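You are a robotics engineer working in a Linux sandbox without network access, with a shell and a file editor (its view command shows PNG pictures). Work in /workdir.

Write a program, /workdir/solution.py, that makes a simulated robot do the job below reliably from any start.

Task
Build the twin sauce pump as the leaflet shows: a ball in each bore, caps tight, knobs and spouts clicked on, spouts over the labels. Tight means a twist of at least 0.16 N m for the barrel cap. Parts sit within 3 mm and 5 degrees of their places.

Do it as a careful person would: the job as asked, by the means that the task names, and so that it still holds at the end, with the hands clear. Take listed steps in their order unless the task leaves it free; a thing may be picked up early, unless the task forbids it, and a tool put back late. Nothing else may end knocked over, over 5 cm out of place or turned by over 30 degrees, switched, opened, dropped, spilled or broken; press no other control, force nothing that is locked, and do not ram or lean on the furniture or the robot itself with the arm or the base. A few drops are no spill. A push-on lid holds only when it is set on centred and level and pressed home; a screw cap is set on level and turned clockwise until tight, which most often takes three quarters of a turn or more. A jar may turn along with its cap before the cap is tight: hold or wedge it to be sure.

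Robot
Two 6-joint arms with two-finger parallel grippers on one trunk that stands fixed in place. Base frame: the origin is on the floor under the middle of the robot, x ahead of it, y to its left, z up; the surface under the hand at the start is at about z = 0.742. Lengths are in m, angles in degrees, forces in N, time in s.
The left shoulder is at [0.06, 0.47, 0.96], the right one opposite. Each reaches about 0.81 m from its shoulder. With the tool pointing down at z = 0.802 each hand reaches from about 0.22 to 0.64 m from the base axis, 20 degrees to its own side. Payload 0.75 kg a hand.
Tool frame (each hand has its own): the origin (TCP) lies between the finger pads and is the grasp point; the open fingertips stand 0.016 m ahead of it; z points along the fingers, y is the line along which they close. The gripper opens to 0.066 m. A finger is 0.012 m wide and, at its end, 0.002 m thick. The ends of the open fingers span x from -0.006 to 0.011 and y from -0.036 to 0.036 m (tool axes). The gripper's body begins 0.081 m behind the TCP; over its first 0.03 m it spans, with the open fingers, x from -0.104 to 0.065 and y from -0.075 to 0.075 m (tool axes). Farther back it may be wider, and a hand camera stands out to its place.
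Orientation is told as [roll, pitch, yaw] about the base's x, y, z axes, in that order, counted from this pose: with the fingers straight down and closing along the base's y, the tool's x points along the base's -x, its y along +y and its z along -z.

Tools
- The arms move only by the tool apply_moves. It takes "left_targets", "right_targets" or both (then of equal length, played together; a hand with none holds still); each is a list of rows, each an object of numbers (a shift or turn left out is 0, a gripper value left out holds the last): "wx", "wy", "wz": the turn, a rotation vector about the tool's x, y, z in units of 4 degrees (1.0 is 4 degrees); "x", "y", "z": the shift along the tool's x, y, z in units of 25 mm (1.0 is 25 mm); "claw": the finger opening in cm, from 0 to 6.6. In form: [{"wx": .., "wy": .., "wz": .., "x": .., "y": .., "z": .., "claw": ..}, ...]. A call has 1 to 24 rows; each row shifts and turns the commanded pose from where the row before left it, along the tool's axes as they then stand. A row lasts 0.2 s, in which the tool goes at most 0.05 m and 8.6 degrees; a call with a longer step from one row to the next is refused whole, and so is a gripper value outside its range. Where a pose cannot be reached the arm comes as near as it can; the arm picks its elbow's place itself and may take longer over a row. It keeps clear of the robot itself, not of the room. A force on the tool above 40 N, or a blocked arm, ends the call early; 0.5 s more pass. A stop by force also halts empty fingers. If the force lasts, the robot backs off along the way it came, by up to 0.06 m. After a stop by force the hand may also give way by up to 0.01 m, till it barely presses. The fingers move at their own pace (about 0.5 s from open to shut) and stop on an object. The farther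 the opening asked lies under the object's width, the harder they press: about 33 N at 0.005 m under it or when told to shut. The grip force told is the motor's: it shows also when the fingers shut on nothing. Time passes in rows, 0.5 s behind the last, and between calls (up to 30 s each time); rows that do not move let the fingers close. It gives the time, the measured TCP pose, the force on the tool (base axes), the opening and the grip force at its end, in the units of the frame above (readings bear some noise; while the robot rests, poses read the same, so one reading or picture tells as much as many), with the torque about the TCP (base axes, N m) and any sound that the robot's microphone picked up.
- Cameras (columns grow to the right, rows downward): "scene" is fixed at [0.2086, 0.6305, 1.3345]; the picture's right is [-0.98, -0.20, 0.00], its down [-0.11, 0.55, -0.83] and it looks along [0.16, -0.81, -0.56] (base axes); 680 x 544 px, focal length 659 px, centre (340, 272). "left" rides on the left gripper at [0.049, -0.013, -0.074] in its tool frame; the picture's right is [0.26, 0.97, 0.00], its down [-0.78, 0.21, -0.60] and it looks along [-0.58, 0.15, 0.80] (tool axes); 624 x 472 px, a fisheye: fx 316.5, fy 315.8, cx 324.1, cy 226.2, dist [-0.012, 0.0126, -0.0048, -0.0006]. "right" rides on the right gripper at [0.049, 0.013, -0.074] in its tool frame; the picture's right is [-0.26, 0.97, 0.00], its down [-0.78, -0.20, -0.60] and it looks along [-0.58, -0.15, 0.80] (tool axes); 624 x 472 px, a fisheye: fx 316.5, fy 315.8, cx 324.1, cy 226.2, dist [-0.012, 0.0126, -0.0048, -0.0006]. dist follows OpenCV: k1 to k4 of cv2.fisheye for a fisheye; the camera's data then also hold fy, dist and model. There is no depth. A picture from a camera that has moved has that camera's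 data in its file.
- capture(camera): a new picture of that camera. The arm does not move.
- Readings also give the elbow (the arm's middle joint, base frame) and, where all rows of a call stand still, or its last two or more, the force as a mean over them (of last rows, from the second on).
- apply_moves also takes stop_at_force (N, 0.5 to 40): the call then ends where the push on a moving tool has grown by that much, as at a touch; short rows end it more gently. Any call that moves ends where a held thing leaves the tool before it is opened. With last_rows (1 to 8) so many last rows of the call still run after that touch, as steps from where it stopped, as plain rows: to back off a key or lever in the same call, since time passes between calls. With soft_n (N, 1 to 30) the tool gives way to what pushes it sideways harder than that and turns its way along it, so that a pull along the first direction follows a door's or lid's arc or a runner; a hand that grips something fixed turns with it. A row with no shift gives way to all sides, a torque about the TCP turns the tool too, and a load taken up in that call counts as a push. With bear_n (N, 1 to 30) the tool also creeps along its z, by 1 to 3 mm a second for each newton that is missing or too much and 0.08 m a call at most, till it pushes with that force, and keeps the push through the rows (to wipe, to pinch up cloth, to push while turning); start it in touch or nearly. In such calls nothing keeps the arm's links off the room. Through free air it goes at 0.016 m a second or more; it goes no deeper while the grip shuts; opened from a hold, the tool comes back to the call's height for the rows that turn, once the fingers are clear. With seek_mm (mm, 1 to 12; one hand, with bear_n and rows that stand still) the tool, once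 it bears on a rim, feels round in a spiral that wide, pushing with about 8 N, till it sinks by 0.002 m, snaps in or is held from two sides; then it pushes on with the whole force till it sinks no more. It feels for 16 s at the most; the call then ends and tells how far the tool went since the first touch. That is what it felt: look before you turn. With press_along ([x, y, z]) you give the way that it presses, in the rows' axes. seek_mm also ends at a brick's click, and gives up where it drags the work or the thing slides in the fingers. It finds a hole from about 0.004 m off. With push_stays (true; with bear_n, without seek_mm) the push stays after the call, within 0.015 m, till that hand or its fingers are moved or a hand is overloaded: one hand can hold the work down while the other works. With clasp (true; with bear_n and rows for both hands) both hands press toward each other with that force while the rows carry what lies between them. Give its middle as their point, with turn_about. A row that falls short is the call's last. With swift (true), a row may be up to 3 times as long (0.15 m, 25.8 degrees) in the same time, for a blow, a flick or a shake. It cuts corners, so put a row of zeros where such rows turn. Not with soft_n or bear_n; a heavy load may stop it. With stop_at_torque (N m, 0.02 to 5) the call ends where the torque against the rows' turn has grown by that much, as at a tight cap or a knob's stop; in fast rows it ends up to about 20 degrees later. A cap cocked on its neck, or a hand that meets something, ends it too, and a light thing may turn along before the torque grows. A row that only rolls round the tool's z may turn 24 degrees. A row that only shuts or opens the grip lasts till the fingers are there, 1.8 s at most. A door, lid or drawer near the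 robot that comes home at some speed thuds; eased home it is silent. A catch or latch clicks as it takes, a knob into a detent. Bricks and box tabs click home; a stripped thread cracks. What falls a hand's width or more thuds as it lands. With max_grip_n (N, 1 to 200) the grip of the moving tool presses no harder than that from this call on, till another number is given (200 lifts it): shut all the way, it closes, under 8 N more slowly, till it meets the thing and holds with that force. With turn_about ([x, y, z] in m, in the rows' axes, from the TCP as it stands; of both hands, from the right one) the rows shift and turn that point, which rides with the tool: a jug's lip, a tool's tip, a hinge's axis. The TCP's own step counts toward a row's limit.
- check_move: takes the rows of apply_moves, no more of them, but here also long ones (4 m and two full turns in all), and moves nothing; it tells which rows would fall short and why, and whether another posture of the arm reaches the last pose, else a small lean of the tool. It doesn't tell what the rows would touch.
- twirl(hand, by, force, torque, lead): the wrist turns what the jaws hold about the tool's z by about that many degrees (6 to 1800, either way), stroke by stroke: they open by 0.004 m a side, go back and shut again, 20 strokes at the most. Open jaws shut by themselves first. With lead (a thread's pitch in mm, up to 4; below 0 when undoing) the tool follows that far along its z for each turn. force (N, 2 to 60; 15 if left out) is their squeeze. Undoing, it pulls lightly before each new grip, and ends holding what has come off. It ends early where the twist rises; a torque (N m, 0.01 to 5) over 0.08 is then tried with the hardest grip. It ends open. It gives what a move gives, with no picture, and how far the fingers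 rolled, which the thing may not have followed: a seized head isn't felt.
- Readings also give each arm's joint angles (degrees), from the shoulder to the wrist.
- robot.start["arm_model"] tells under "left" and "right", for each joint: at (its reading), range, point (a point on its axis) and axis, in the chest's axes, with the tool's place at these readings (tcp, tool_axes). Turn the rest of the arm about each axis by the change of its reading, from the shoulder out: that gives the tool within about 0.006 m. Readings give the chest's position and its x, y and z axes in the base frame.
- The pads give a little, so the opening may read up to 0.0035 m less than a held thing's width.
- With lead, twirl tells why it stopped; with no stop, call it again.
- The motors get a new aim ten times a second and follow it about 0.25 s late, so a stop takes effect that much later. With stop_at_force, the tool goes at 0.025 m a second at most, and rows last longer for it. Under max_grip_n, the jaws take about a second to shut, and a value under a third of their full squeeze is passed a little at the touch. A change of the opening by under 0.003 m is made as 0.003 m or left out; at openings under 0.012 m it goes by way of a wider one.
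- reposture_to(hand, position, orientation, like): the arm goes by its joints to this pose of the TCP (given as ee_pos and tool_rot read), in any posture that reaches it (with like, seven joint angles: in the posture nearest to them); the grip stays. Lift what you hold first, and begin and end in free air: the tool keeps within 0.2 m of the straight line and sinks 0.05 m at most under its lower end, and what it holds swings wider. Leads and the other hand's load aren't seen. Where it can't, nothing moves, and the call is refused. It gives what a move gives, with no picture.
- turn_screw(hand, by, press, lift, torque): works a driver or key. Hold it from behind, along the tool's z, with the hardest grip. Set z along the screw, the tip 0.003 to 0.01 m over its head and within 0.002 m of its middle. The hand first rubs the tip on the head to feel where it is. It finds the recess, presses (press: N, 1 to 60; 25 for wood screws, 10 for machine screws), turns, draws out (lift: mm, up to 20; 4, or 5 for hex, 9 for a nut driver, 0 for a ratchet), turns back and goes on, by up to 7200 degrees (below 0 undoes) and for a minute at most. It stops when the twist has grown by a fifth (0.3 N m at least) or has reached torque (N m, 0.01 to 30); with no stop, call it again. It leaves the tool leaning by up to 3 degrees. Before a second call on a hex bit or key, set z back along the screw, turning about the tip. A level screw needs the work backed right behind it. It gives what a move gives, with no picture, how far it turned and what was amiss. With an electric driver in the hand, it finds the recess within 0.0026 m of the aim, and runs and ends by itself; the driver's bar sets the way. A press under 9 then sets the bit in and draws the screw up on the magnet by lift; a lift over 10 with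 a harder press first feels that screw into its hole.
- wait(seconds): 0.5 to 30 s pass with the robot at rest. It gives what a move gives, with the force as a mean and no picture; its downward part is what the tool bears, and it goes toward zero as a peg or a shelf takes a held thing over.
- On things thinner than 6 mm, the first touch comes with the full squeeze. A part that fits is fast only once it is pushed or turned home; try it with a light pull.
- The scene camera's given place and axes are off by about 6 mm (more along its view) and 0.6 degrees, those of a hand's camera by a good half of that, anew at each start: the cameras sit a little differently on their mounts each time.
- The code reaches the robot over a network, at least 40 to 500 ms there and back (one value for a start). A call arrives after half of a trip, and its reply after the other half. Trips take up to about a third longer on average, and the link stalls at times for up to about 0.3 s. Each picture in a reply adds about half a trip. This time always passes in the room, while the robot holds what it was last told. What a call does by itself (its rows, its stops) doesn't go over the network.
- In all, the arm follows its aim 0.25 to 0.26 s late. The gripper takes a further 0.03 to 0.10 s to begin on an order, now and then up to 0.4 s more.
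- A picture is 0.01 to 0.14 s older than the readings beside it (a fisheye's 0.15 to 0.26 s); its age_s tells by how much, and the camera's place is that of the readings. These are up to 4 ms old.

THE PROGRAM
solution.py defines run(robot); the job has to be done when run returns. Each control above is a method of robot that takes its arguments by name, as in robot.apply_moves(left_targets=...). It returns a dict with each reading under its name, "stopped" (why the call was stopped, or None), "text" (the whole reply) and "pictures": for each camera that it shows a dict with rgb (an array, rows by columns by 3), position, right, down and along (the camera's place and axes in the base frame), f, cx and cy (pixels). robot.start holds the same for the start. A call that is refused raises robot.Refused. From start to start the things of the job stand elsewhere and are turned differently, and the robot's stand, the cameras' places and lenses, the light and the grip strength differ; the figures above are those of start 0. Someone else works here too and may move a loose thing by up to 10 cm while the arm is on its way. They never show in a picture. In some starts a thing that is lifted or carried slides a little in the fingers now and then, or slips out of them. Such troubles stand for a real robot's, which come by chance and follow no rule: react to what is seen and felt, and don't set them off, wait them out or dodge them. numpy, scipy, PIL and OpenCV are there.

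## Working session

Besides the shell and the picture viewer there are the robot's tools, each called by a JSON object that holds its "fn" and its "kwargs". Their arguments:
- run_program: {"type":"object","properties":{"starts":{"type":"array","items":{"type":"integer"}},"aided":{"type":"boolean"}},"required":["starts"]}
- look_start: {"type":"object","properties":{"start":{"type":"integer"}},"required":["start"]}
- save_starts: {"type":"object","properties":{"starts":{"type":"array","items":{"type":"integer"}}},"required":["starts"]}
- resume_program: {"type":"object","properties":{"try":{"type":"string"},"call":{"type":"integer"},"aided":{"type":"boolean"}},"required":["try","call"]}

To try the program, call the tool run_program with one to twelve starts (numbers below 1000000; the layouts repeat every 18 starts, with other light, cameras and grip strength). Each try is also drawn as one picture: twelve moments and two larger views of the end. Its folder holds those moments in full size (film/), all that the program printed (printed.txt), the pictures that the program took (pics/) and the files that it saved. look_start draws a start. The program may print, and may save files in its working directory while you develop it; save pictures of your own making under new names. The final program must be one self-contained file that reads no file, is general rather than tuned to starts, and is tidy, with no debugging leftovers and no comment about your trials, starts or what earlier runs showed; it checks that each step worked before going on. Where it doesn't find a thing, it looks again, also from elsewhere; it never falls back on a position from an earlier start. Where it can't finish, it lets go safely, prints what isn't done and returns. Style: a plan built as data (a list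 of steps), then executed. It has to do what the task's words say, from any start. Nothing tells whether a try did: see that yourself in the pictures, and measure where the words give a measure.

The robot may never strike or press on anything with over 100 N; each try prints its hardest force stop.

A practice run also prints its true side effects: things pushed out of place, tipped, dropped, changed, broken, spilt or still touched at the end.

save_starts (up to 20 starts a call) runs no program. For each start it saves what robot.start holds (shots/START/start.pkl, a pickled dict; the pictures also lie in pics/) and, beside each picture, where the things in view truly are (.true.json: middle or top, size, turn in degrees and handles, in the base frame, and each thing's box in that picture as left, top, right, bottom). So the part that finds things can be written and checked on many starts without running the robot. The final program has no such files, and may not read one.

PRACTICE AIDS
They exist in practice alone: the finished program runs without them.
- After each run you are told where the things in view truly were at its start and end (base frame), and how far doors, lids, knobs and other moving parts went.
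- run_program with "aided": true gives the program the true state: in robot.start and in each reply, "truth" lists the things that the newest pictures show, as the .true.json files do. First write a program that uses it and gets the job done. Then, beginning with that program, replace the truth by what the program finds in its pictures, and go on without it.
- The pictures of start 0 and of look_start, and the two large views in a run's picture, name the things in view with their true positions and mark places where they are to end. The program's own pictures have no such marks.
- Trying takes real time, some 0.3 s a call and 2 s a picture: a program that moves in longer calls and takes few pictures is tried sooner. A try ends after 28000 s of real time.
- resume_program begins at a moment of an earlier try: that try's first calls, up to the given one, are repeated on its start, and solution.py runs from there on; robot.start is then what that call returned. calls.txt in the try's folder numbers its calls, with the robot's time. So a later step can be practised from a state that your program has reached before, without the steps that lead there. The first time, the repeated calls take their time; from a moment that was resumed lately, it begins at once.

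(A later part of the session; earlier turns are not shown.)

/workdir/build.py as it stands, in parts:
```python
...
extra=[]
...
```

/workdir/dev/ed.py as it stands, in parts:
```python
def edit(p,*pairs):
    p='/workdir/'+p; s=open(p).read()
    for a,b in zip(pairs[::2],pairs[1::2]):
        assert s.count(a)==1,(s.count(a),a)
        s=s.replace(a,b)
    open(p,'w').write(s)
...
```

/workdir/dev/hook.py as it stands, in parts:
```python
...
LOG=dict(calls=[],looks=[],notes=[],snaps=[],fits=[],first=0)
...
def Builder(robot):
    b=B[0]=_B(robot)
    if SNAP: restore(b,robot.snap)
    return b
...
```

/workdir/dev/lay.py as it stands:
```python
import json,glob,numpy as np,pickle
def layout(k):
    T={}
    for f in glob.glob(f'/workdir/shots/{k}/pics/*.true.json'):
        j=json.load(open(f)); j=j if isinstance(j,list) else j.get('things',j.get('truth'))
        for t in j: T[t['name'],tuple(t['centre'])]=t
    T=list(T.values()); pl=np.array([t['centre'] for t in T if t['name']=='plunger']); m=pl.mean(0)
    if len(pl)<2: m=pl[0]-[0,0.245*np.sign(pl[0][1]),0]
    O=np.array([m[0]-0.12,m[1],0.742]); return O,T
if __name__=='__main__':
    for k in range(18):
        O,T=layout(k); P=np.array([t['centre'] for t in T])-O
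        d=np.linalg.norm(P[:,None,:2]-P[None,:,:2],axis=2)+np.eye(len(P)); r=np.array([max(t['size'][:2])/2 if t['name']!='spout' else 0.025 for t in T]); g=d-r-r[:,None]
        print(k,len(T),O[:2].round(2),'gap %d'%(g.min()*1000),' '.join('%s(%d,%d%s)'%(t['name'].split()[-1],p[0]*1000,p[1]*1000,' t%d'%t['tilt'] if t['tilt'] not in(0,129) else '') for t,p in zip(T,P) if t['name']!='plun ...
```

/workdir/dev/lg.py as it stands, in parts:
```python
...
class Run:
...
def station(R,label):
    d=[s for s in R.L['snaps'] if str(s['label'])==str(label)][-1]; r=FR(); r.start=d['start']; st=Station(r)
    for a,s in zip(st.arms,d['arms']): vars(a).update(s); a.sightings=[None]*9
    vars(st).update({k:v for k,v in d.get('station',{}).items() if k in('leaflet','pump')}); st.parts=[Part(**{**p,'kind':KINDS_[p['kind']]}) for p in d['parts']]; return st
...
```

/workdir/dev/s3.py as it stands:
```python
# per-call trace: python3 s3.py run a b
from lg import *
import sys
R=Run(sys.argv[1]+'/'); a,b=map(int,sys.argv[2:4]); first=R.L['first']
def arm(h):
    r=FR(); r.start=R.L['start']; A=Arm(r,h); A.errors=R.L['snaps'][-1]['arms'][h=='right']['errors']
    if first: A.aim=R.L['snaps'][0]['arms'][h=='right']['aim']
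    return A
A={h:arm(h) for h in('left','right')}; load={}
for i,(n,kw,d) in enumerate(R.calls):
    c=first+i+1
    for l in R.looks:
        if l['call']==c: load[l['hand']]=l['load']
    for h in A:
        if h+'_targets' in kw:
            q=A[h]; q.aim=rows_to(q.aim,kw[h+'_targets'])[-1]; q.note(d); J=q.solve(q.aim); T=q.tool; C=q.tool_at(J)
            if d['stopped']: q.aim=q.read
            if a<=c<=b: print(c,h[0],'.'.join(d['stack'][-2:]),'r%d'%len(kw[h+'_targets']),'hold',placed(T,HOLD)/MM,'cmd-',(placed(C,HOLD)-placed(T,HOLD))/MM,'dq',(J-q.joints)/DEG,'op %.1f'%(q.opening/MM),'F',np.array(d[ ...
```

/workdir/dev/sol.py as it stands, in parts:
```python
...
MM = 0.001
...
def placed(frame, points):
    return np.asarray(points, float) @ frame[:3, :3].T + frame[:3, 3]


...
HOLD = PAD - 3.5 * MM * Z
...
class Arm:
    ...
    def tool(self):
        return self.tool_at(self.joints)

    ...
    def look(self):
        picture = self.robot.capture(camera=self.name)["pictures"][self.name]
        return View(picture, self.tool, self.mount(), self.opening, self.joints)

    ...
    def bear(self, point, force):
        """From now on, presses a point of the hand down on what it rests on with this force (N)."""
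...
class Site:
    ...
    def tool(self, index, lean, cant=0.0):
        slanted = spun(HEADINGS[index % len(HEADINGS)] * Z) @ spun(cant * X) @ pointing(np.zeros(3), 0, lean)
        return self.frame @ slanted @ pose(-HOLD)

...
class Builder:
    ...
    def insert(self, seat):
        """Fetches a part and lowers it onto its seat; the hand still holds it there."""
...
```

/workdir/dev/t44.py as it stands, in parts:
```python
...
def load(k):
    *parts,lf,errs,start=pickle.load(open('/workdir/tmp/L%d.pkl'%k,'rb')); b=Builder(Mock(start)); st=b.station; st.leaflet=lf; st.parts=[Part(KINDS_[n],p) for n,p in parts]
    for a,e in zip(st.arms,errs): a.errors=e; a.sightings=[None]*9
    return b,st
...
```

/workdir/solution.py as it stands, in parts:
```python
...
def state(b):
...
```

```bash
cd /workdir/dev && python3 s3.py 032_start8 925 965; echo; python3 s3.py 032_start17 235 262; cat s12.py
```

```text
925 l take.rise r8 hold [-114.4 -250.8   58.7] cmd- [ 2.1 -6.6 22.9] dq [ 0.1 -1.8 -0.3 -0.8 -0.4  0.6] op 31.8 F [ 0 -2 -7]   
926 l take.rise r2 hold [-114.2 -251.3   67.2] cmd- [ 1.8 -6.  22.1] dq [ 0.1 -1.7 -0.2 -0.7 -0.4  0.6] op 31.8 F [ 1 -1 -8]   
927 l hover.go r16 hold [ 25.3 -41.  183.8] cmd- [-1.3 -1.6  6.3] dq [-0.2 -0.7  0.2 -0.1 -0.3 -0. ] op 31.8 F [ 8 -8  0]   
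929 l slide_on.approach r2 hold [ 22.4 -45.4 190.4] cmd- [-1.8 -1.1  9.9] dq [-0.2 -1.2  0.4  0.2 -0.3 -0.3] op 31.8 F [ 12 -11   0]   
930 l approach.lower r2 hold [ 21.9 -45.2 187.4] cmd- [-1.7 -0.9 -6.6] dq [-0.2  0.5  0.3  0.1 -0.4 -0.1] op 31.8 F [0 2 3]   
931 l approach.lower r2 hold [ 21.5 -45.8 182.5] cmd- [-1.6 -0.2 -6.8] dq [-0.1  0.5  0.4  0.  -0.4  0.1] op 31.8 F [ 2 -2  3]   
932 l approach.lower r2 hold [ 21.1 -45.2 177.7] cmd- [-1.3 -0.3 -7.2] dq [-0.1  0.5  0.5  0.2 -0.7 -0.1] op 31.8 F [ 1 -2  5]   
933 l approach.lower r2 hold [ 20.6 -45.1 172.9] cmd- [-0.5 -0.2 -7.3] dq [-0.1  0.6  0.4  0.4 -0.7 -0.3] op 31.8 F [ 1 -1  4]   
934 l approach.lower r2 hold [ 21.  -45.1 168.1] cmd- [-0.3 -0.3 -7.3] dq [-0.1  0.8  0.   0.2 -0.3 -0.1] op 31.8 F [ 2 -1  4]   
935 l approach.lower r2 hold [ 21.2 -45.5 166.5] cmd- [-0.2  0.1 -8. ] dq [-0.1  0.8  0.2  0.4 -0.5 -0.3] op 31.8 F [ 2 -1  4]   
936 l slide_on.lower r2 hold [ 20.4 -45.9 162.1] cmd- [ 0.7  0.8 -7. ] dq [ 0.1  0.7  0.   0.2 -0.3 -0.1] op 31.8 F [ 1 -1  4]   
937 l slide_on.lower r2 hold [ 20.3 -45.9 159. ] cmd- [ 1.5  1.3 -7.2] dq [ 0.1  0.8  0.   0.7 -0.3 -0.6] op 31.8 F [ 1 -1  4]   
938 l slide_on.lower r2 hold [ 20.3 -46.2 155. ] cmd- [ 1.5  1.7 -7.2] dq [ 0.1  0.7  0.1  0.6 -0.4 -0.5] op 31.8 F [ 1 -2  5]   
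940 l press.bear r5 hold [ 19.4 -43.6 154.5] cmd- [ -5.3   6.3 -20.4] dq [ 0.   1.5  0.5  0.1  1.1 -0.2] op 31.8 F [ 4 -4  8]   
941 l press.bear r5 hold [ 18.8 -43.2 154.5] cmd- [ -8.4   9.7 -29.4] dq [ 0.1  2.1  1.  -0.1  1.4  0.3] op 31.8 F [ 4 -4 13]   
942 l press.bear r5 hold [ 18.  -42.5 154.4] cmd- [-11.2  13.  -37.8] dq [ 0.1  2.6  1.4 -0.   1.8  0.1] op 31.8 F [ 8 -8 19]   
943 l press.bear r5 hold [ 17.2 -41.7 153.8] cmd- [-14.3  16.2 -45.5] dq [ 0.1  3.1  1.9  0.   1.9 -0.2] op 31.8 F [ 3 -3 18]   
944 l press.bear r5 hold [ 19.9 -44.8 156.1] cmd- [ 2.9 -1.8  4. ] dq [ 0.1 -0.1 -0.4 -0.1 -0.3  0.1] op 31.8 F [-4  4 -1]   
945 l release.jaws r4 hold [ 19.9 -45.1 156.4] cmd- [ 2.9 -1.5  3.7] dq [ 0.1 -0.1 -0.3 -0.1 -0.4  0.4] op 43.7 F [-2  2 -1]   
946 l release.rise r7 hold [ 20.8 -44.6 194.9] cmd- [ 2.1 -3.  15.1] dq [ 0.1 -1.1 -0.5 -0.5 -0.4  0.7] op 43.7 F [ 1  0 -7]   
948 l press_on_top.go r8 hold [ 21.  -44.4 213.9] cmd- [ 4.  -0.9 -0.9] dq [ 0.2  0.9 -1.4  0.1  0.5  0.1] op 43.7 F [-12  12  -4]   
949 l press_on_top.jaws r4 hold [ 21.7 -44.9 214.5] cmd- [ 3.3 -0.4 -1.5] dq [ 0.2  0.6 -0.8  0.1  0.1  0.1] op 11.5 F [-11  11  -4]   
950 l press_on_top.approach r2 hold [ 21.9 -45.9 213.4] cmd- [ 3.6  0.  -1.4] dq [ 0.4  0.4 -0.3 -0.3 -0.4  0.6] op 11.5 F [-14  11  -5]   
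951 l approach.lower r3 hold [ 21.6 -46.  204.6] cmd- [ 2.6  1.4 -6.2] dq [ 0.3  0.6  0.  -0.1 -0.3  0.5] op 11.5 F [ 3 -3  6]   
952 l approach.lower r3 hold [ 22.  -45.9 194.7] cmd- [ 2.3  1.8 -6.4] dq [ 0.3  0.5  0.3  0.  -0.5  0. ] op 11.5 F [-2  2  2]   
953 l approach.lower r3 hold [ 22.7 -45.6 186. ] cmd- [ 1.4  1.9 -7.9] dq [ 0.2  0.5  0.5  0.2 -0.6 -0.1] op 11.5 F [ 2 -3  5]   
954 l approach.lower r2 hold [ 21.7 -44.8 179.1] cmd- [ 1.7  1.3 -6.9] dq [ 0.2  0.8 -0.1  0.2 -0.1 -0.1] op 11.5 F [ 1 -2  5]   
955 l press_on_top.lower r2 hold [ 21.9 -45.1 176.1] cmd- [ 1.5  1.6 -7.9] dq [ 0.2  0.7  0.1  0.2 -0.3 -0.1] op 11.5 F [ 2 -2  4]   
956 l press_on_top.lower r2 hold [ 22.6 -45.4 174.2] cmd- [  0.9   2.  -10. ] dq [ 0.2  0.9  0.2  0.1 -0.2  0. ] op 11.5 F [ 8 -7 11]   
957 l press_on_top.lower r2 hold [ 23.5 -46.1 174. ] cmd- [ -0.1   2.7 -13.8] dq [ 0.1  1.1  0.4  0.2 -0.3 -0. ] op 11.5 F [ 5 -4 13]   
958 l press_on_top.lower r2 hold [ 23.8 -46.3 174. ] cmd- [ -0.3   2.9 -17.8] dq [ 0.1  1.6  0.4  0.2 -0.3 -0. ] op 11.5 F [ 4 -4 16]   
959 l press_on_top.lower r2 hold [ 21.3 -43.9 174.6] cmd- [ 4.4 -1.9  7.6] dq [ 0.1 -0.3 -0.7  0.2 -0.3 -0.1] op 11.5 F [-5  4 -4]   
960 l press.bear r5 hold [ 18.5 -40.6 172.4] cmd- [ -3.7   4.6 -25. ] dq [ 0.   2.3  0.3  0.2  0.6 -0.1] op 11.5 F [-6  6 13]   
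961 l press.bear r5 hold [ 18.7 -40.8 172.3] cmd- [ -7.3   8.4 -36.2] dq [0.1 3.  1.  0.1 0.9 0. ] op 11.5 F [ 7 -7 26]   
962 l press.bear r5 hold [ 18.  -40.1 172.3] cmd- [ -9.3  10.7 -43.4] dq [0.1 3.5 1.4 0.  0.9 0.3] op 11.5 F [ 2 -2 26]   
963 l press.bear r5 hold [ 17.4 -39.6 172.3] cmd- [-10.8  12.3 -48.8] dq [0.1 3.9 1.7 0.  0.9 0.3] op 11.5 F [-4  6 26]   
964 l press.bear r5 hold [ 17.4 -39.4 172.1] cmd- [-12.9  14.4 -53.8] dq [0.1 4.2 2.  0.1 1.1 0.4] op 11.5 F [ 2 -2 32]   
965 l press.bear r5 hold [ 20.9 -43.2 174.2] cmd- [ 2.9 -2.3  2.3] dq [ 0.   0.2 -0.7 -0.  -0.2  0.1] op 11.5 F [-2  1 -2]   

235 l slide_on.approach r2 hold [-20.1  52.2  84.9] cmd- [-0.7 -3.3 -1.4] dq [-0.1  0.5 -0.6 -0.4  0.   0.4] op 30.6 F [-8 10  0]   
236 l approach.lower r2 hold [-19.8  50.8  82.9] cmd- [-1.3 -1.5 -4.8] dq [-0.1  0.6 -0.2 -0.4 -0.2  0.2] op 30.6 F [-1  0  4]   
237 l approach.lower r2 hold [-19.4  49.8  79.1] cmd- [-1.6 -0.4 -6. ] dq [-0.   0.6  0.1 -0.3 -0.3  0.2] op 30.6 F [ 2 -1  3]   
238 l approach.lower r2 hold [-21.   49.5  73.6] cmd- [-1.2  0.2 -5.7] dq [-0.   0.5  0.2 -0.1 -0.4  0.2] op 30.6 F [-1  1  3]   
239 l approach.lower r2 hold [-20.5  49.   69. ] cmd- [-1.7  1.2 -6.2] dq [-0.   0.5  0.3 -0.  -0.2  0.3] op 30.6 F [ 1 -2  4]   
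240 l approach.lower r2 hold [-21.4  49.9  65.3] cmd- [-1.1  1.2 -6.6] dq [-0.   0.7 -0.1  0.1  0.   0.2] op 30.6 F [ 1 -3  3]   
241 l slide_on.lower r2 hold [-21.2  50.6  60.2] cmd- [-1.1  0.7 -5. ] dq [ 0.1  0.6 -0.1 -0.3  0.1  0.5] op 30.6 F [-3  3  2]   
242 l slide_on.lower r2 hold [-21.4  50.6  58.3] cmd- [-0.9  0.4 -5.6] dq [ 0.1  0.6  0.  -0.3 -0.2  0.4] op 30.6 F [-3  3  3]   
243 l slide_on.lower r2 hold [-21.3  50.5  54.1] cmd- [-0.9  0.6 -6.3] dq [ 0.1  0.6  0.1 -0.4 -0.4  0.5] op 30.6 F [0 0 5]   
244 l slide_on.lower r2 hold [-21.2  50.8  52.5] cmd- [-1.   0.3 -6.4] dq [ 0.1  0.6  0.1 -0.4 -0.4  0.5] op 30.6 F [1 0 4]   
246 l press.bear r5 hold [-21.3  50.6  51.7] cmd- [ -7.3   6.6 -16.8] dq [-0.   1.4  0.6 -0.3  0.5  0.2] op 30.6 F [ 6 -7 11]   
247 l press.bear r5 hold [-21.3  50.6  51.7] cmd- [-10.5   9.3 -23.9] dq [ 0.   1.9  1.  -0.6  0.5  0.5] op 30.6 F [ 0  1 16]   
248 l press.bear r5 hold [-21.4  50.9  51.8] cmd- [-13.7  11.8 -30.1] dq [-0.1  2.4  1.4 -0.5  0.6  0.2] op 30.6 F [ 4 -4 19]   
249 l press.bear r5 hold [-21.4  51.1  51.8] cmd- [-17.1  14.5 -36.2] dq [-0.2  2.9  1.6 -0.4  0.8  0.2] op 30.6 F [ 4 -3 22]   
250 l press.bear r5 hold [-21.3  50.3  51.6] cmd- [ 1.7 -1.5  3.9] dq [ 0.  -0.3 -0.2 -0.  -0.   0.2] op 30.6 F [ 4 -5  0]   
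251 l release.jaws r4 hold [-21.3  50.4  51.6] cmd- [ 1.7 -1.6  3.9] dq [ 0.  -0.3 -0.3 -0.  -0.   0.2] op 41.6 F [ 3 -4  0]   
252 l release.rise r9 hold [-21.2  50.6 107.6] cmd- [ 2.1 -4.  14.9] dq [-0.1 -1.2 -0.7 -0.2  0.3  0.2] op 41.6 F [ 3 -3 -6]   
254 l press_on_top.go r9 hold [-21.1  49.  105. ] cmd- [ 0.3 -0.8 -2. ] dq [ 0.1  0.4 -0.4 -0.2  0.1  0. ] op 41.6 F [-9 11  0]   
255 l press_on_top.jaws r4 hold [-21.4  49.1 105.7] cmd- [ 0.7 -0.9 -2.8] dq [ 0.1  0.4 -0.2 -0.2 -0.3  0.4] op 19.6 F [-7  8  0]   
256 l press_on_top.approach r2 hold [-21.4  47.6 104.3] cmd- [ 0.6  1.1 -1.7] dq [ 0.2  0.1  0.1 -0.1 -0.1  0.3] op 19.6 F [ 4 -5  2]   
257 l approach.lower r3 hold [-22.5  49.   96.5] cmd- [ 0.2  1.7 -7. ] dq [ 0.2  0.5  0.5 -0.1 -0.7  0.1] op 19.6 F [0 0 4]   
258 l approach.lower r3 hold [-21.4  50.1  86.5] cmd- [ 0.1  1.3 -6.9] dq [ 0.2  0.7  0.1 -0.3 -0.3  0.2] op 19.6 F [ 2 -2  4]   
259 l approach.lower r3 hold [-20.9  49.4  76.6] cmd- [-0.2  1.9 -7. ] dq [ 0.2  0.6  0.3 -0.2 -0.5  0.2] op 19.6 F [ 1 -1  4]   
260 l approach.lower r2 hold [-21.3  49.9  71.7] cmd- [ 0.1  1.6 -7.2] dq [ 0.2  0.6  0.2 -0.2 -0.5  0.1] op 19.6 F [ 1 -1  3]   
261 l approach.lower r2 hold [-21.6  50.1  69.7] cmd- [ 0.5  1.3 -6.7] dq [ 0.2  0.7  0.1 -0.2 -0.4  0.1] op 19.6 F [1 0 4]   
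262 l press_on_top.lower r2 hold [-21.1  49.6  67.1] cmd- [ 0.1  1.9 -8.1] dq [ 0.2  0.7  0.2 -0.2 -0.5  0.2] op 19.6 F [ 1 -1  6]   
# clicks: forces and offsets
from lg import *
import sys,os
for n in sys.argv[1:]:
    if not os.path.exists('/workdir/runs/%s/log.pkl'%n): continue
    R=Run(n+'/'); O,_=lay.layout(int(n.split('start')[1])%18); out={}
    E=R.L['snaps'][-1]['arms']
    A={}
    for h in('left','right'):
        r=FR(); r.start=R.L['start']; A[h]=Arm(r,h); A[h].errors=E[h=='right']['errors']
    for i,(nm,kw,d) in enumerate(R.calls):
        s=d['stack']; k=s[0]
        if k not in(5,6,16,17): continue
        o=out.setdefault(k,[]); h='left' if 'left_targets' in kw else 'right'
        if nm=='capture':
            l=[l for l in R.looks if l['call']==R.L['first']+i+1][0]
            if l['tag'] in('slide_on','square','confirm','check') and l['truth']:
                kind='spout' if k<10 else 'knob'; y=0.05 if k in(5,16) else -0.05
                T=lambda name: min([t for t in l['truth'] if t['name'].split()[-1]==name],key=lambda t:np.linalg.norm(np.array(t['centre'])-O-[0,y,0.1]),default=None)
                t=T(kind)
                if t and kind=='knob' and T('plunger'): o.append('[%s z%.0f]'%(((np.array(t['centre'])-T('plunger')['centre'])[:2]/MM).round().astype(int).tolist(),t['foot_top_z'][0]/MM-742))
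                elif t: o.append('[t%d y%d z%.0f]'%(t['tilt'],t['yaw']+90,t['foot_top_z'][0]/MM-742))
        elif 'press' in s and s[-1]=='bear':
            A[h].note(d); F=np.array(d.get(h+'_mean force',d[h+'_ft_force']))
            if R.calls[i-1][2]['stack']!=s: o.append('%s%s l%.0f:'%('TOP' if 'press_on_top' in s else 'pin',h[0],angle(A[h].tool[:3,2],-Z)/DEG))
            if R.calls[i+1][2]['stack']==s: o.append('%.0f/%.0f'%(F[2],np.hypot(*F[:2]))+('!' if 'snap' in str(d.get('heard')) else ''))
        elif 'snap' in str(d.get('heard')): o.append('!'+s[-1])
    for k,o in out.items(): print(n[1:3]+n[9:].rjust(3),k,' '.join(o)[:int(os.environ.get('W',190))])
```

```bash
cd /workdir; ls runs | tail -40; cat runs/032_start8/printed.txt | head -40
```

```text
027_start4
027_start6
027_start7
027_start8
027_start9
028_start0
029_start1
029_start3
029_start9
030_start0
030_start10
030_start11
030_start17
030_start2
030_start3
030_start5
030_start6
030_start7
031_start1
031_start12
031_start13
031_start14
031_start15
031_start16
031_start4
031_start5
031_start6
031_start7
031_start8
031_start9
032_start1
032_start12
032_start15
032_start16
032_start17
032_start5
032_start6
032_start7
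032_start8
032_start9
Trouble with 'click on the knob at x = 25, y = -50 mm': the knob does not click
   at step 17 call 968 shot 110 ('click_on', 'check', 'confirm')
Trouble with 'click on the knob at x = 25, y = -50 mm': the knob does not click
   at step 17 call 993 shot 113 ('click_on', 'check', 'confirm')
Trouble with 'click on the knob at x = 25, y = -50 mm': the knob does not click
   at step 17 call 1018 shot 116 ('click_on', 'check', 'confirm')
Trouble with 'click on the knob at x = 25, y = -50 mm': the knob does not click
   at step 17 call 1043 shot 119 ('click_on', 'check', 'confirm')
Trouble with 'click on the knob at x = 25, y = -50 mm': the knob does not click
   at step 17 call 1068 shot 122 ('click_on', 'check', 'confirm')
Trouble with 'click on the knob at x = 25, y = -50 mm': the left arm was stopped: stopped in row 5 (left hand): the force on the tool passed its limit at 40 N (the readings are from after the stop); the commanded pose is now the measured one
   at step 17 call 1089 shot 124 ('click_on', 'press_on_top', 'press', 'bear')
Not done: click on the knob at x = 25, y = -50 mm; look again at the spout at x = -21, y = 50 mm; look again at the spout at x = -21, y = -50 mm
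calls 1095 pics 125 t 1928 cpu 82 real 2500
```

```bash
cd /workdir/dev && W=900 python3 s12.py 032_start17 032_start8 032_start5; python3 - <<'E'
from lg import *
for n,k0,k1,kind in(('032_start17',235,380,'spout'),('032_start8',925,1095,'knob')):
    R=Run(n+'/'); O,_=lay.layout(int(n.split('start')[1])%18)
    for l in R.looks:
        if k0<=l['call']<=k1:
            print(l['call'],l['shot'],l['tag'])
            for t in l['truth']:
                c=(np.array(t['centre'])-O)/MM
                if abs(c[0])<60 and abs(c[1])<70 and (t['name'].split()[-1] in(kind,'pump','plunger','collar','base') or 'pump' in t['name']) and (c[1]*(1 if kind=='spout' else -1)>-20): print('    ',t['name'],c,{k:v for k,v in t.items() if k in('tilt','yaw','foot_top_z')})
E
```

```text
32 17 5 [t1 y0 z39] pinl l10: 12/7 16/1 18/6 21/5 [t0 y-1 z39] TOPl l9: 14/11 21/3 24/6 26/2 31/7 [t0 y-4 z39] [t0 y-4 z39] TOPl l10: 15/5 22/10 25/14 25/2 30/4 [t0 y-8 z39] [t0 y-8 z39] TOPl l9: 12/2 22/1 28/8 30/2 35/11 [t0 y-9 z39] [t0 y-9 z39] TOPl l9: 17/1 23/1! [t0 y-8 z38] [t0 y-8 z38] [t0 y-8 z38] [t0 y-8 z38] [t0 y-8 z38] [t0 y-8 z38] [t0 y-8 z38] [t0 y-8 z38] [t0 y-8 z38] [t0 y-8 z38] [t0 y-8 z38] [t0 y-8 z38] [t0 y-8 z38] [t0 y-8 z38] [t0 y-8 z38] [t0 y-8 z38] [t0 y-8 z38] [t0 y-8 z38] [t0 y-8 z38] [t0 y-8 z38] [t0 y-8 z38] [t0 y-8 z38] [t0 y-8 z38] [t0 y-8 z38] [t0 y-8 z38] [t0 y-8 z38] [t0 y-8 z38] [t0 y-7 z38] [t0 y-7 z38] [t0 y-7 z38] [t0 y-7 z38] [t0 y-8 z38] [t0 y-8 z38] [t0 y-7 z38] [t0 y-7 z38] [t0 y-7 z38] [t0 y-7 z38] [t0 y-7 z38] [t0 y-6 z38] [t0 y-6 z38] [t0 y-6 z38] [t0 y-6 z38] [t0 y-6 z38] [t0 y-6 z38] [t0 y-6 z38] [t0 y-6 z38] [t0 y-6 z38] [t0 y-6 z38]
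32  8 5 [t1 y0 z40] pinl l1: 10/2 14/7! [t0 y0 z38]
32  8 6 [t1 y0 z40] pinl l1: 11/10 14/1 20/9 24/11! [t0 y0 z38]
32  8 16 [[-1, 0] z144] pinl l0: 13/2 18/0! [[0, 0] z143]
32  8 17 [[0, -1] z144] pinl l33: 9/6 12/5 18/11 20/10 [[0, 0] z144] TOPl l17: 14/8 25/9 26/2 25/8 32/3 [[0, 0] z144] [[0, 0] z144] TOPl l16: 13/5 24/5 29/3 31/6 35/12 [[0, -1] z144] [[0, -1] z144] TOPl l17: 15/4 24/6 27/4 31/7 33/3 [[1, 0] z144] [[1, 0] z144] TOPl l17: 14/8 24/6 25/3 30/5 33/4 [[1, 0] z144] [[1, 0] z144] TOPl l17: 17/5 22/4 30/6 33/5 36/2 [[0, 1] z144] [[0, 1] z144] TOPl l17: 14/1 25/7 32/11 32/1
32  5 5 [t0 y0 z40] pinl l1: 11/4 17/9 19/1 22/4! [t0 y0 z38]
32  5 6 [t0 y0 z39] pinl l17: 11/2 16/8 18/3 20/9! [t0 y0 z38]
32  5 16 [[0, 0] z144] pinl l18: 14/6 17/4 18/1! [[0, 0] z143]
32  5 17 [[2, 99] z143]
245 48 slide_on
     spout [-36.  50.  61.] {'yaw': -90.0, 'tilt': 1, 'foot_top_z': [0.781, 0.825]}
253 49 confirm
     spout [-36.  50.  61.] {'yaw': -91.0, 'tilt': 0, 'foot_top_z': [0.781, 0.824]}
273 50 confirm
     spout [-36.  51.  61.] {'yaw': -94.0, 'tilt': 0, 'foot_top_z': [0.781, 0.824]}
276 51 peer
     spout [-36.  51.  61.] {'yaw': -94.0, 'tilt': 0, 'foot_top_z': [0.781, 0.824]}
277 52 confirm
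     spout [-36.  51.  61.] {'yaw': -94.0, 'tilt': 0, 'foot_top_z': [0.781, 0.824]}
296 53 confirm
     spout [-36.  52.  61.] {'yaw': -98.0, 'tilt': 0, 'foot_top_z': [0.781, 0.824]}
299 54 peer
     spout [-36.  52.  61.] {'yaw': -98.0, 'tilt': 0, 'foot_top_z': [0.781, 0.824]}
300 55 confirm
     spout [-36.  52.  61.] {'yaw': -98.0, 'tilt': 0, 'foot_top_z': [0.781, 0.824]}
320 56 confirm
     spout [-36.  52.  61.] {'yaw': -99.0, 'tilt': 0, 'foot_top_z': [0.781, 0.824]}
323 57 peer
     spout [-36.  52.  61.] {'yaw': -99.0, 'tilt': 0, 'foot_top_z': [0.781, 0.824]}
324 58 confirm
     spout [-36.  52.  61.] {'yaw': -99.0, 'tilt': 0, 'foot_top_z': [0.781, 0.824]}
341 59 confirm
     spout [-36.  52.  60.] {'yaw': -98.0, 'tilt': 0, 'foot_top_z': [0.78, 0.823]}
357 60 square
     spout [-36.  52.  60.] {'yaw': -98.0, 'tilt': 0, 'foot_top_z': [0.78, 0.823]}
359 61 square
     spout [-36.  52.  60.] {'yaw': -98.0, 'tilt': 0, 'foot_top_z': [0.78, 0.823]}
361 62 square
     spout [-36.  52.  60.] {'yaw': -98.0, 'tilt': 0, 'foot_top_z': [0.78, 0.823]}
363 63 square
     spout [-36.  52.  60.] {'yaw': -98.0, 'tilt': 0, 'foot_top_z': [0.78, 0.823]}
366 64 confirm
     spout [-36.  52.  60.] {'yaw': -98.0, 'tilt': 0, 'foot_top_z': [0.78, 0.823]}
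928 107 hover
     plunger [ 21. -45.  91.] {'yaw': 105.0, 'tilt': 0, 'foot_top_z': [0.772, 0.894]}
     portion collar [ 21. -45. 133.] {'yaw': 165.0, 'tilt': 0, 'foot_top_z': [0.869, 0.881]}
     plunger knob [ 26. -42. 186.] {'yaw': -62.0, 'tilt': 0, 'foot_top_z': [0.915, 0.94]}
939 108 slide_on
     plunger [ 21. -46.  91.] {'yaw': 105.0, 'tilt': 1, 'foot_top_z': [0.772, 0.894]}
     portion collar [ 21. -46. 133.] {'yaw': 165.0, 'tilt': 0, 'foot_top_z': [0.869, 0.881]}
     plunger knob [ 21. -47. 157.] {'yaw': -63.0, 'tilt': 1, 'foot_top_z': [0.886, 0.912]}
947 109 confirm
     plunger [ 22. -46.  91.] {'yaw': 104.0, 'tilt': 0, 'foot_top_z': [0.772, 0.894]}
     portion collar [ 21. -46. 133.] {'yaw': 166.0, 'tilt': 0, 'foot_top_z': [0.869, 0.881]}
     plunger knob [ 22. -46. 157.] {'yaw': -60.0, 'tilt': 0, 'foot_top_z': [0.886, 0.911]}
968 110 confirm
     plunger [ 22. -46.  91.] {'yaw': 103.0, 'tilt': 0, 'foot_top_z': [0.772, 0.894]}
     portion collar [ 21. -45. 133.] {'yaw': 166.0, 'tilt': 0, 'foot_top_z': [0.869, 0.881]}
     plunger knob [ 22. -46. 157.] {'yaw': -60.0, 'tilt': 0, 'foot_top_z': [0.886, 0.911]}
971 111 peer
     plunger [ 22. -46.  91.] {'yaw': 103.0, 'tilt': 0, 'foot_top_z': [0.772, 0.894]}
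     portion collar [ 21. -45. 133.] {'yaw': 166.0, 'tilt': 0, 'foot_top_z': [0.869, 0.881]}
     plunger knob [ 22. -46. 157.] {'yaw': -60.0, 'tilt': 0, 'foot_top_z': [0.886, 0.911]}
972 112 confirm
     plunger [ 22. -46.  91.] {'yaw': 103.0, 'tilt': 0, 'foot_top_z': [0.772, 0.894]}
     portion collar [ 21. -45. 133.] {'yaw': 166.0, 'tilt': 0, 'foot_top_z': [0.869, 0.881]}
     plunger knob [ 22. -46. 157.] {'yaw': -60.0, 'tilt': 0, 'foot_top_z': [0.886, 0.911]}
993 113 confirm
     plunger [ 21. -45.  91.] {'yaw': 101.0, 'tilt': 0, 'foot_top_z': [0.772, 0.894]}
     portion collar [ 21. -45. 133.] {'yaw': 166.0, 'tilt': 0, 'foot_top_z': [0.869, 0.881]}
     plunger knob [ 21. -46. 157.] {'yaw': -60.0, 'tilt': 0, 'foot_top_z': [0.886, 0.911]}
996 114 peer
     plunger [ 21. -45.  91.] {'yaw': 101.0, 'tilt': 0, 'foot_top_z': [0.772, 0.894]}
     portion collar [ 21. -45. 133.] {'yaw': 166.0, 'tilt': 0, 'foot_top_z': [0.869, 0.881]}
     plunger knob [ 21. -46. 157.] {'yaw': -60.0, 'tilt': 0, 'foot_top_z': [0.886, 0.911]}
997 115 confirm
     plunger [ 21. -45.  91.] {'yaw': 101.0, 'tilt': 0, 'foot_top_z': [0.772, 0.894]}
     portion collar [ 21. -45. 133.] {'yaw': 166.0, 'tilt': 0, 'foot_top_z': [0.869, 0.881]}
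     plunger knob [ 21. -46. 157.] {'yaw': -60.0, 'tilt': 0, 'foot_top_z': [0.886, 0.911]}
1018 116 confirm
     plunger [ 21. -46.  91.] {'yaw': 100.0, 'tilt': 0, 'foot_top_z': [0.772, 0.894]}
     portion collar [ 21. -46. 133.] {'yaw': 165.0, 'tilt': 0, 'foot_top_z': [0.869, 0.881]}
     plunger knob [ 22. -46. 157.] {'yaw': -60.0, 'tilt': 0, 'foot_top_z': [0.886, 0.911]}
1021 117 peer
     plunger [ 21. -46.  91.] {'yaw': 100.0, 'tilt': 0, 'foot_top_z': [0.772, 0.894]}
     portion collar [ 21. -46. 133.] {'yaw': 165.0, 'tilt': 0, 'foot_top_z': [0.869, 0.881]}
     plunger knob [ 22. -46. 157.] {'yaw': -60.0, 'tilt': 0, 'foot_top_z': [0.886, 0.911]}
1022 118 confirm
     plunger [ 21. -46.  91.] {'yaw': 100.0, 'tilt': 0, 'foot_top_z': [0.772, 0.894]}
     portion collar [ 21. -46. 133.] {'yaw': 165.0, 'tilt': 0, 'foot_top_z': [0.869, 0.881]}
     plunger knob [ 22. -46. 157.] {'yaw': -60.0, 'tilt': 0, 'foot_top_z': [0.886, 0.911]}
1043 119 confirm
     plunger [ 21. -46.  91.] {'yaw': 99.0, 'tilt': 0, 'foot_top_z': [0.772, 0.894]}
     portion collar [ 21. -46. 133.] {'yaw': 165.0, 'tilt': 0, 'foot_top_z': [0.869, 0.881]}
     plunger knob [ 22. -46. 157.] {'yaw': -60.0, 'tilt': 0, 'foot_top_z': [0.886, 0.911]}
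1046 120 peer
     plunger [ 21. -46.  91.] {'yaw': 99.0, 'tilt': 0, 'foot_top_z': [0.772, 0.894]}
     portion collar [ 21. -46. 133.] {'yaw': 165.0, 'tilt': 0, 'foot_top_z': [0.869, 0.881]}
     plunger knob [ 22. -46. 157.] {'yaw': -60.0, 'tilt': 0, 'foot_top_z': [0.886, 0.911]}
1047 121 confirm
     plunger [ 21. -46.  91.] {'yaw': 99.0, 'tilt': 0, 'foot_top_z': [0.772, 0.894]}
     portion collar [ 21. -46. 133.] {'yaw': 165.0, 'tilt': 0, 'foot_top_z': [0.869, 0.881]}
     plunger knob [ 22. -46. 157.] {'yaw': -60.0, 'tilt': 0, 'foot_top_z': [0.886, 0.911]}
1068 122 confirm
     plunger [ 21. -46.  91.] {'yaw': 99.0, 'tilt': 0, 'foot_top_z': [0.772, 0.894]}
     portion collar [ 21. -46. 133.] {'yaw': 166.0, 'tilt': 0, 'foot_top_z': [0.869, 0.881]}
     plunger knob [ 21. -45. 157.] {'yaw': -60.0, 'tilt': 0, 'foot_top_z': [0.886, 0.911]}
1071 123 peer
     plunger [ 21. -46.  91.] {'yaw': 99.0, 'tilt': 0, 'foot_top_z': [0.772, 0.894]}
     portion collar [ 21. -46. 133.] {'yaw': 166.0, 'tilt': 0, 'foot_top_z': [0.869, 0.881]}
     plunger knob [ 21. -45. 157.] {'yaw': -60.0, 'tilt': 0, 'foot_top_z': [0.886, 0.911]}
1072 124 confirm
     plunger [ 21. -46.  91.] {'yaw': 99.0, 'tilt': 0, 'foot_top_z': [0.772, 0.894]}
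     portion collar [ 21. -46. 133.] {'yaw': 166.0, 'tilt': 0, 'foot_top_z': [0.869, 0.881]}
     plunger knob [ 21. -45. 157.] {'yaw': -60.0, 'tilt': 0, 'foot_top_z': [0.886, 0.911]}
1094 125 peer
     plunger [ 21. -45.  91.] {'yaw': 98.0, 'tilt': 0, 'foot_top_z': [0.772, 0.894]}
     portion collar [ 21. -45. 133.] {'yaw': 167.0, 'tilt': 0, 'foot_top_z': [0.869, 0.881]}
     plunger knob [ 22. -46. 157.] {'yaw': -60.0, 'tilt': 0, 'foot_top_z': [0.886, 0.911]}
```

```bash
cd /workdir && cat build.py; ls runs/032_start17; cmp runs/032_start17/solution.py solution.py; cat dev/x6.py | head -60; cat dev/ed.py
```

```text
import sys,glob,pickle,base64,zlib
parts=[open(f).read() for f in sorted(glob.glob('/workdir/src/*.py'))]
open('/workdir/dev/sol.py','w').write(''.join(parts))
extra=[]
for a in sys.argv[1:]:
    if '@' in a:
        run,label=a.split('@'); L=pickle.load(open(glob.glob(f'/workdir/runs/{run}*/log.pkl')[0],'rb'))
        d=[s for s in L['snaps'] if str(s['label'])==label][-1]; print('resume',glob.glob(f'/workdir/runs/{run}*')[0].split('/')[-1],'call',d['call'])
        extra.append('SNAP=%r\n'%base64.b64encode(zlib.compress(pickle.dumps(d))).decode())
    else: extra.append(open('/workdir/dev/'+a).read())
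open('/workdir/solution.py','w').write(''.join(parts+extra))
calls.txt
film
film.png
log.pkl
pics
printed.txt
solution.py

def run(robot):
    import pickle
    arm=Arm(robot,'left'); arm.errors[:]=0; cam=robot.start['pictures']['scene']; C=np.array(cam['position']); out=[]
    for mid,z in(((0.36,0.33,1.12),None),):
        mid=np.array(mid); d=unit(mid-C); z=unit(X-d*(X@d))
        for roll,op in((0,66),(45,66),(90,66),(90,20),(135,66),(180,66),(-90,20),(-45,20)):
            R=np.stack([np.cross(d,z),d,z],1)@turn(roll*DEG*Z); T=pose(mid+0.09*z,R)
            if arm.slack(T)<-0.2: print('skip',roll,arm.joints_for(T)/DEG); continue
            arm.travel(arm.swing(arm.joints,arm.joints_for(T)),opening=op*MM,rest=4)
            out.append((roll,op,arm.read,robot.capture(camera='scene')['pictures']['scene']))
    pickle.dump(out,open('hand.pkl','wb'))
def edit(p,*pairs):
    p='/workdir/'+p; s=open(p).read()
    for a,b in zip(pairs[::2],pairs[1::2]):
        assert s.count(a)==1,(s.count(a),a)
        s=s.replace(a,b)
    open(p,'w').write(s)
def between(p,a,b,new):
    p='/workdir/'+p; s=open(p).read(); assert s.count(a)==1,(s.count(a),a); i=s.index(a); j=s.index(b,i+1) if b else len(s)
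    open(p,'w').write(s[:i]+new+s[j:])
```

```bash
cd /workdir/dev && cat > rp.py <<'E'
# replay a run locally up to a call and save the state there: python3 rp.py RUN N [N...]
import sys,pickle,glob,cv2,types,os,numpy as np
run=sys.argv[1]; Ns=sorted(map(int,sys.argv[2:])); D='/workdir/runs/'+run
L=pickle.load(open(D+'/log.pkl','rb'))
files=sorted(glob.glob(D+'/pics/*.png'),key=lambda f:int(f.split('/')[-1].split('_')[0]))
ncap=sum(c[0]=='capture' for c in L['calls']); first,files=files[:-ncap],files[-ncap:]
rgb=lambda f: cv2.imread(f)[:,:,::-1].copy()
M=types.ModuleType('m'); sys.modules['m']=M; exec(compile(open(D+'/solution.py').read(),'m','exec'),M.__dict__)
class Done(BaseException): pass
class Rob:
    class Refused(Exception): pass
    def __init__(s):
        s.start=dict(L['start']); s.start['pictures']={h:{**p,'rgb':rgb([f for f in first if h in f.split('/')[-1]][0])} for h,p in L['start']['pictures'].items() if any(h in f.split('/')[-1] for f in first)}; s.i=0
    def __getattr__(s,n):
        def g(**kw):
            name,kw0,d=L['calls'][s.i]; s.i+=1
            assert name==n,(s.i,name,n)
            out={'text':'','pictures':{},**d}
            if n=='capture': out['pictures']={kw['camera']:{**d['cam'],'rgb':rgb(files[d['shot']-1])}}
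            else:
                k=[k for k in kw if 'targets' in k][0]; e=max(abs(a.get(q,0)-b.get(q,0)) for a,b in zip(kw[k],kw0[k]) for q in a)
                if e>0.02 or len(kw[k])!=len(kw0[k]): print('differs at',s.i,e); raise Done
            return out
        return g
R=Rob()
for nm in('send','look'):
    def wrap(f,nm=nm):
        def g(self,*a,**k):
            return f(self,*a,**k)
        return g
def snap():
    if R.i in Ns:
        Ns.remove(R.i); d=M.state(M.B[0]); d['call']=L['first']+R.i; pickle.dump(d,open('/workdir/tmp/%s_%d.snap'%(run,R.i),'wb')); print('saved',R.i,M.STACK)
        if not Ns: raise Done
for nm in('bear','follow','jaws','look'):
    def wrap(f):
        def g(self,*a,**k):
            snap(); return f(self,*a,**k)
        return g
    setattr(M.Arm,nm,wrap(getattr(M.Arm,nm)))
os.chdir('/workdir/tmp')
try: M.run(R)
except Done: pass
E
ls ../runs/032_start17/pics | head -5; (time python3 rp.py 032_start17 245) 2>&1 | tail -8
```

```text
000_left.json
000_left.png
000_right.json
000_right.png
000_scene.json
saved 245 ['fit_spout', 'click_on', 'press']
calls 245 pics 48 t 0 cpu 50 real 49

real	0m49.457s
user	0m49.474s
sys	0m0.406s
```

```bash
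cd /workdir && python3 - <<'E'
s=open('build.py').read()
s=s.replace("    else: extra.append(open(","    elif '#' in a:\n        extra.append('SNAP=%r\\n'%base64.b64encode(zlib.compress(open('/workdir/tmp/%s_%s.snap'%tuple(a.split('#')),'rb').read())).decode())\n    else: extra.append(open(")
open('build.py','w').write(s)
E
cat > dev/x7.py <<'E'

def show(arm,tag):
    d=LOG['calls'][-1][2]; h=arm.name
    print(tag,'hold',placed(arm.tool,HOLD)/MM,'foot',(arm.tool@arm.load)[:3,3]/MM,'F',np.array(d.get(h+'_mean force',d[h+'_ft_force'])).round(),'T',np.array(d[h+'_wrist_torque'])*100,d.get('heard') or '')
def truth(arm):
    arm.look()
    for t in LOG['looks'][-1]['truth']:
        if t['name'].split()[-1] in('spout','knob') and t['foot_top_z'][0]>0.77: print('   ',t)
def _run(robot):
    b=Builder(robot); arm=b.station.working; foot=arm.load[:3,3]
    experiment(b,arm,foot)
E
cat > dev/x8.py <<'E'
def experiment(b,arm,foot):
    for f in (8,12,16,20,20,20,20,23,26,29,32):
        arm.bear(foot,f); show(arm,f)
        if arm.snapped: break
    truth(arm); arm.bear(foot,0)
E
python3 build.py hook.py x7.py x8.py '032_start17#245' && (cd dev; python3 rp.py 032_start8 939 > ../tmp/rp8.txt 2>&1 &)
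```

```text
(no output)
```

{"fn": "resume_program", "kwargs": {"try": "032_start17", "call": 245, "aided": true}}

```text
start 17: the program crashed; ended at 467 s after 9 calls; force stops 0; side effects: sauce spout0 is still touched; picture: runs/033_start17/film.png
truly, at the start (base frame, m): valve ball middle [0.499, 0.278, 0.749], turned -179.0 degrees; valve ball middle [0.492, 0.184, 0.749], turned 140.0 degrees; plunger middle [0.57, 0.255, 0.815], turned 90.0 degrees; return spring middle [0.577, -0.013, 0.76], turned -45.0 degrees; portion collar middle [0.461, 0.228, 0.748], turned -111.0 degrees; valve ball middle [0.531, -0.04, 0.749], turned 174.0 degrees; valve ball middle [0.427, -0.114, 0.749], turned -102.0 degrees; plunger middle [0.57, -0.235, 0.815], turned 90.0 degrees; return spring middle [0.449, -0.146, 0.76], turned 137.0 degrees; portion collar middle [0.343, -0.269, 0.748], turned -99.0 degrees; barrel cap middle [0.566, 0.061, 0.75], turned -160.0 degrees; plunger knob middle [0.392, 0.177, 0.754], turned -108.0 degrees; spout middle [0.302, 0.081, 0.754], turned -153.0 degrees; barrel cap middle [0.357, -0.13, 0.75], turned -4.0 degrees; plunger knob middle [0.501, -0.207, 0.754], turned 30.0 degrees; spout middle [0.307, -0.024, 0.754], turned -139.0 degrees
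truly, at the end (base frame, m): plunger middle [0.57, 0.255, 0.815], turned 90.0 degrees; return spring middle [0.577, -0.013, 0.76], turned -45.0 degrees; portion collar middle [0.461, 0.228, 0.748], turned -111.0 degrees; plunger middle [0.57, -0.235, 0.815], turned 90.0 degrees; return spring middle [0.449, -0.146, 0.76], turned 137.0 degrees; portion collar middle [0.343, -0.269, 0.748], turned -99.0 degrees; barrel cap middle [0.566, 0.061, 0.75], turned -160.0 degrees; plunger knob middle [0.392, 0.177, 0.754], turned -108.0 degrees; spout middle [0.414, 0.06, 0.802], turned -90.0 degrees; barrel cap middle [0.357, -0.13, 0.75], turned -4.0 degrees; plunger knob middle [0.501, -0.207, 0.754], turned 30.0 degrees; spout middle [0.307, -0.024, 0.754], turned -139.0 degrees; twin pump body middle [0.45, 0.01, 0.785], turned -90.0 degrees; juice beaker middle [0.335, -0.438, 0.778], turned 90.0 degrees; juice beaker middle [0.335, -0.358, 0.778], turned 90.0 degrees; juice beaker middle [0.415, -0.438, 0.778], turned 90.0 degrees
8 hold [-21.3  50.6  51.8] foot [-21.3  50.6  38.7] F [ 5. -5. 12.] T [13.  7.  3.] 
12 hold [-21.3  50.6  51.8] foot [-21.3  50.7  38.7] F [ 4. -3. 15.] T [-2. 12.  5.] 
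16 hold [-21.4  50.8  51.9] foot [-21.4  50.9  38.7] F [ 6. -6. 19.] T [12.  6.  0.] 
20 hold [-21.5  51.   51.7] foot [-21.5  51.   38.6] F [ 3. -2. 21.] T [-25.  -3.   0.] 
20 hold [-21.6  51.1  51.4] foot [-21.6  51.1  38.3] F [ 4. -3. 21.] T [-18.  -2.  -1.] 
20 hold [-21.6  51.2  51.1] foot [-21.6  51.2  38. ] F [ 4. -3. 21.] T [-16.   5.  -2.] 
20 hold [-21.7  51.3  50.9] foot [-21.7  51.3  37.8] F [ 5. -4. 21.] T [-8. 12.  4.] 
23 hold [-23.   51.9  47.4] foot [-23.2  51.9  34.2] F [ 1.  1. 20.] T [-37. -32.   2.] snap
calls 254 pics 1 t 0 cpu 1 real 27
Traceback (most recent call last):
  File "solution.py", line 2198, in run
    try: _run(robot)
         ~~~~^^^^^^^
  File "solution.py", line 2212, in _run
    experiment(b,arm,foot)
    ~~~~~~~~~~^^^^^^^^^^^^
  File "solution.py", line 2217, in experiment
    truth(arm); arm.bear(foot,0)
    ~~~~~^^^^^
  File "solution.py", line 2207, in truth
    arm.look()
    ~~~~~~~~^^
  File "solution.py", line 2126, in _logged
    LOG['looks'].append(dict(tag='cal' if 'calibrate' in STACK else STACK[-2] if STACK[-1]=='measure' else STACK[-1],stack=(STEP[0],*STACK),hand=self.name,call=ncall(),shot=self.robot.shots,joints=self.joints.copy(),tool=v.tool.copy(),mount=self.mount(),opening=self.opening,cam=LOG['calls'][-1][2]['cam'],
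                                                                                 ~~~~~^^^^
IndexError: list index out of range
```

```bash
cd /workdir && cat tmp/rp8.txt; ls tmp/*.snap; python3 - <<'E'
import sys; sys.path.insert(0,'dev')
from ed import *
edit('dev/x7.py',"    experiment(b,arm,foot)","    STACK.append('exp'); experiment(b,arm,foot)")
E
python3 build.py hook.py x7.py x8.py '032_start8#939'; sed -n 240,256p runs/033_start17/calls.txt | cut -c1-250
```

```text
saved 939 ['click_on', 'press']
calls 939 pics 108 t 0 cpu 71 real 70
tmp/032_start17_245.snap
tmp/032_start8_939.snap
240 447.9 s apply_moves
241 449.0 s apply_moves
242 450.1 s apply_moves
243 451.2 s apply_moves
244 452.3 s apply_moves
245 452.5 s capture
246 454.4 s apply_moves
247 456.1 s apply_moves
248 457.7 s apply_moves
249 459.4 s apply_moves
250 461.2 s apply_moves
251 462.9 s apply_moves
252 464.6 s apply_moves
253 466.4 s apply_moves
254 466.5 s capture
```

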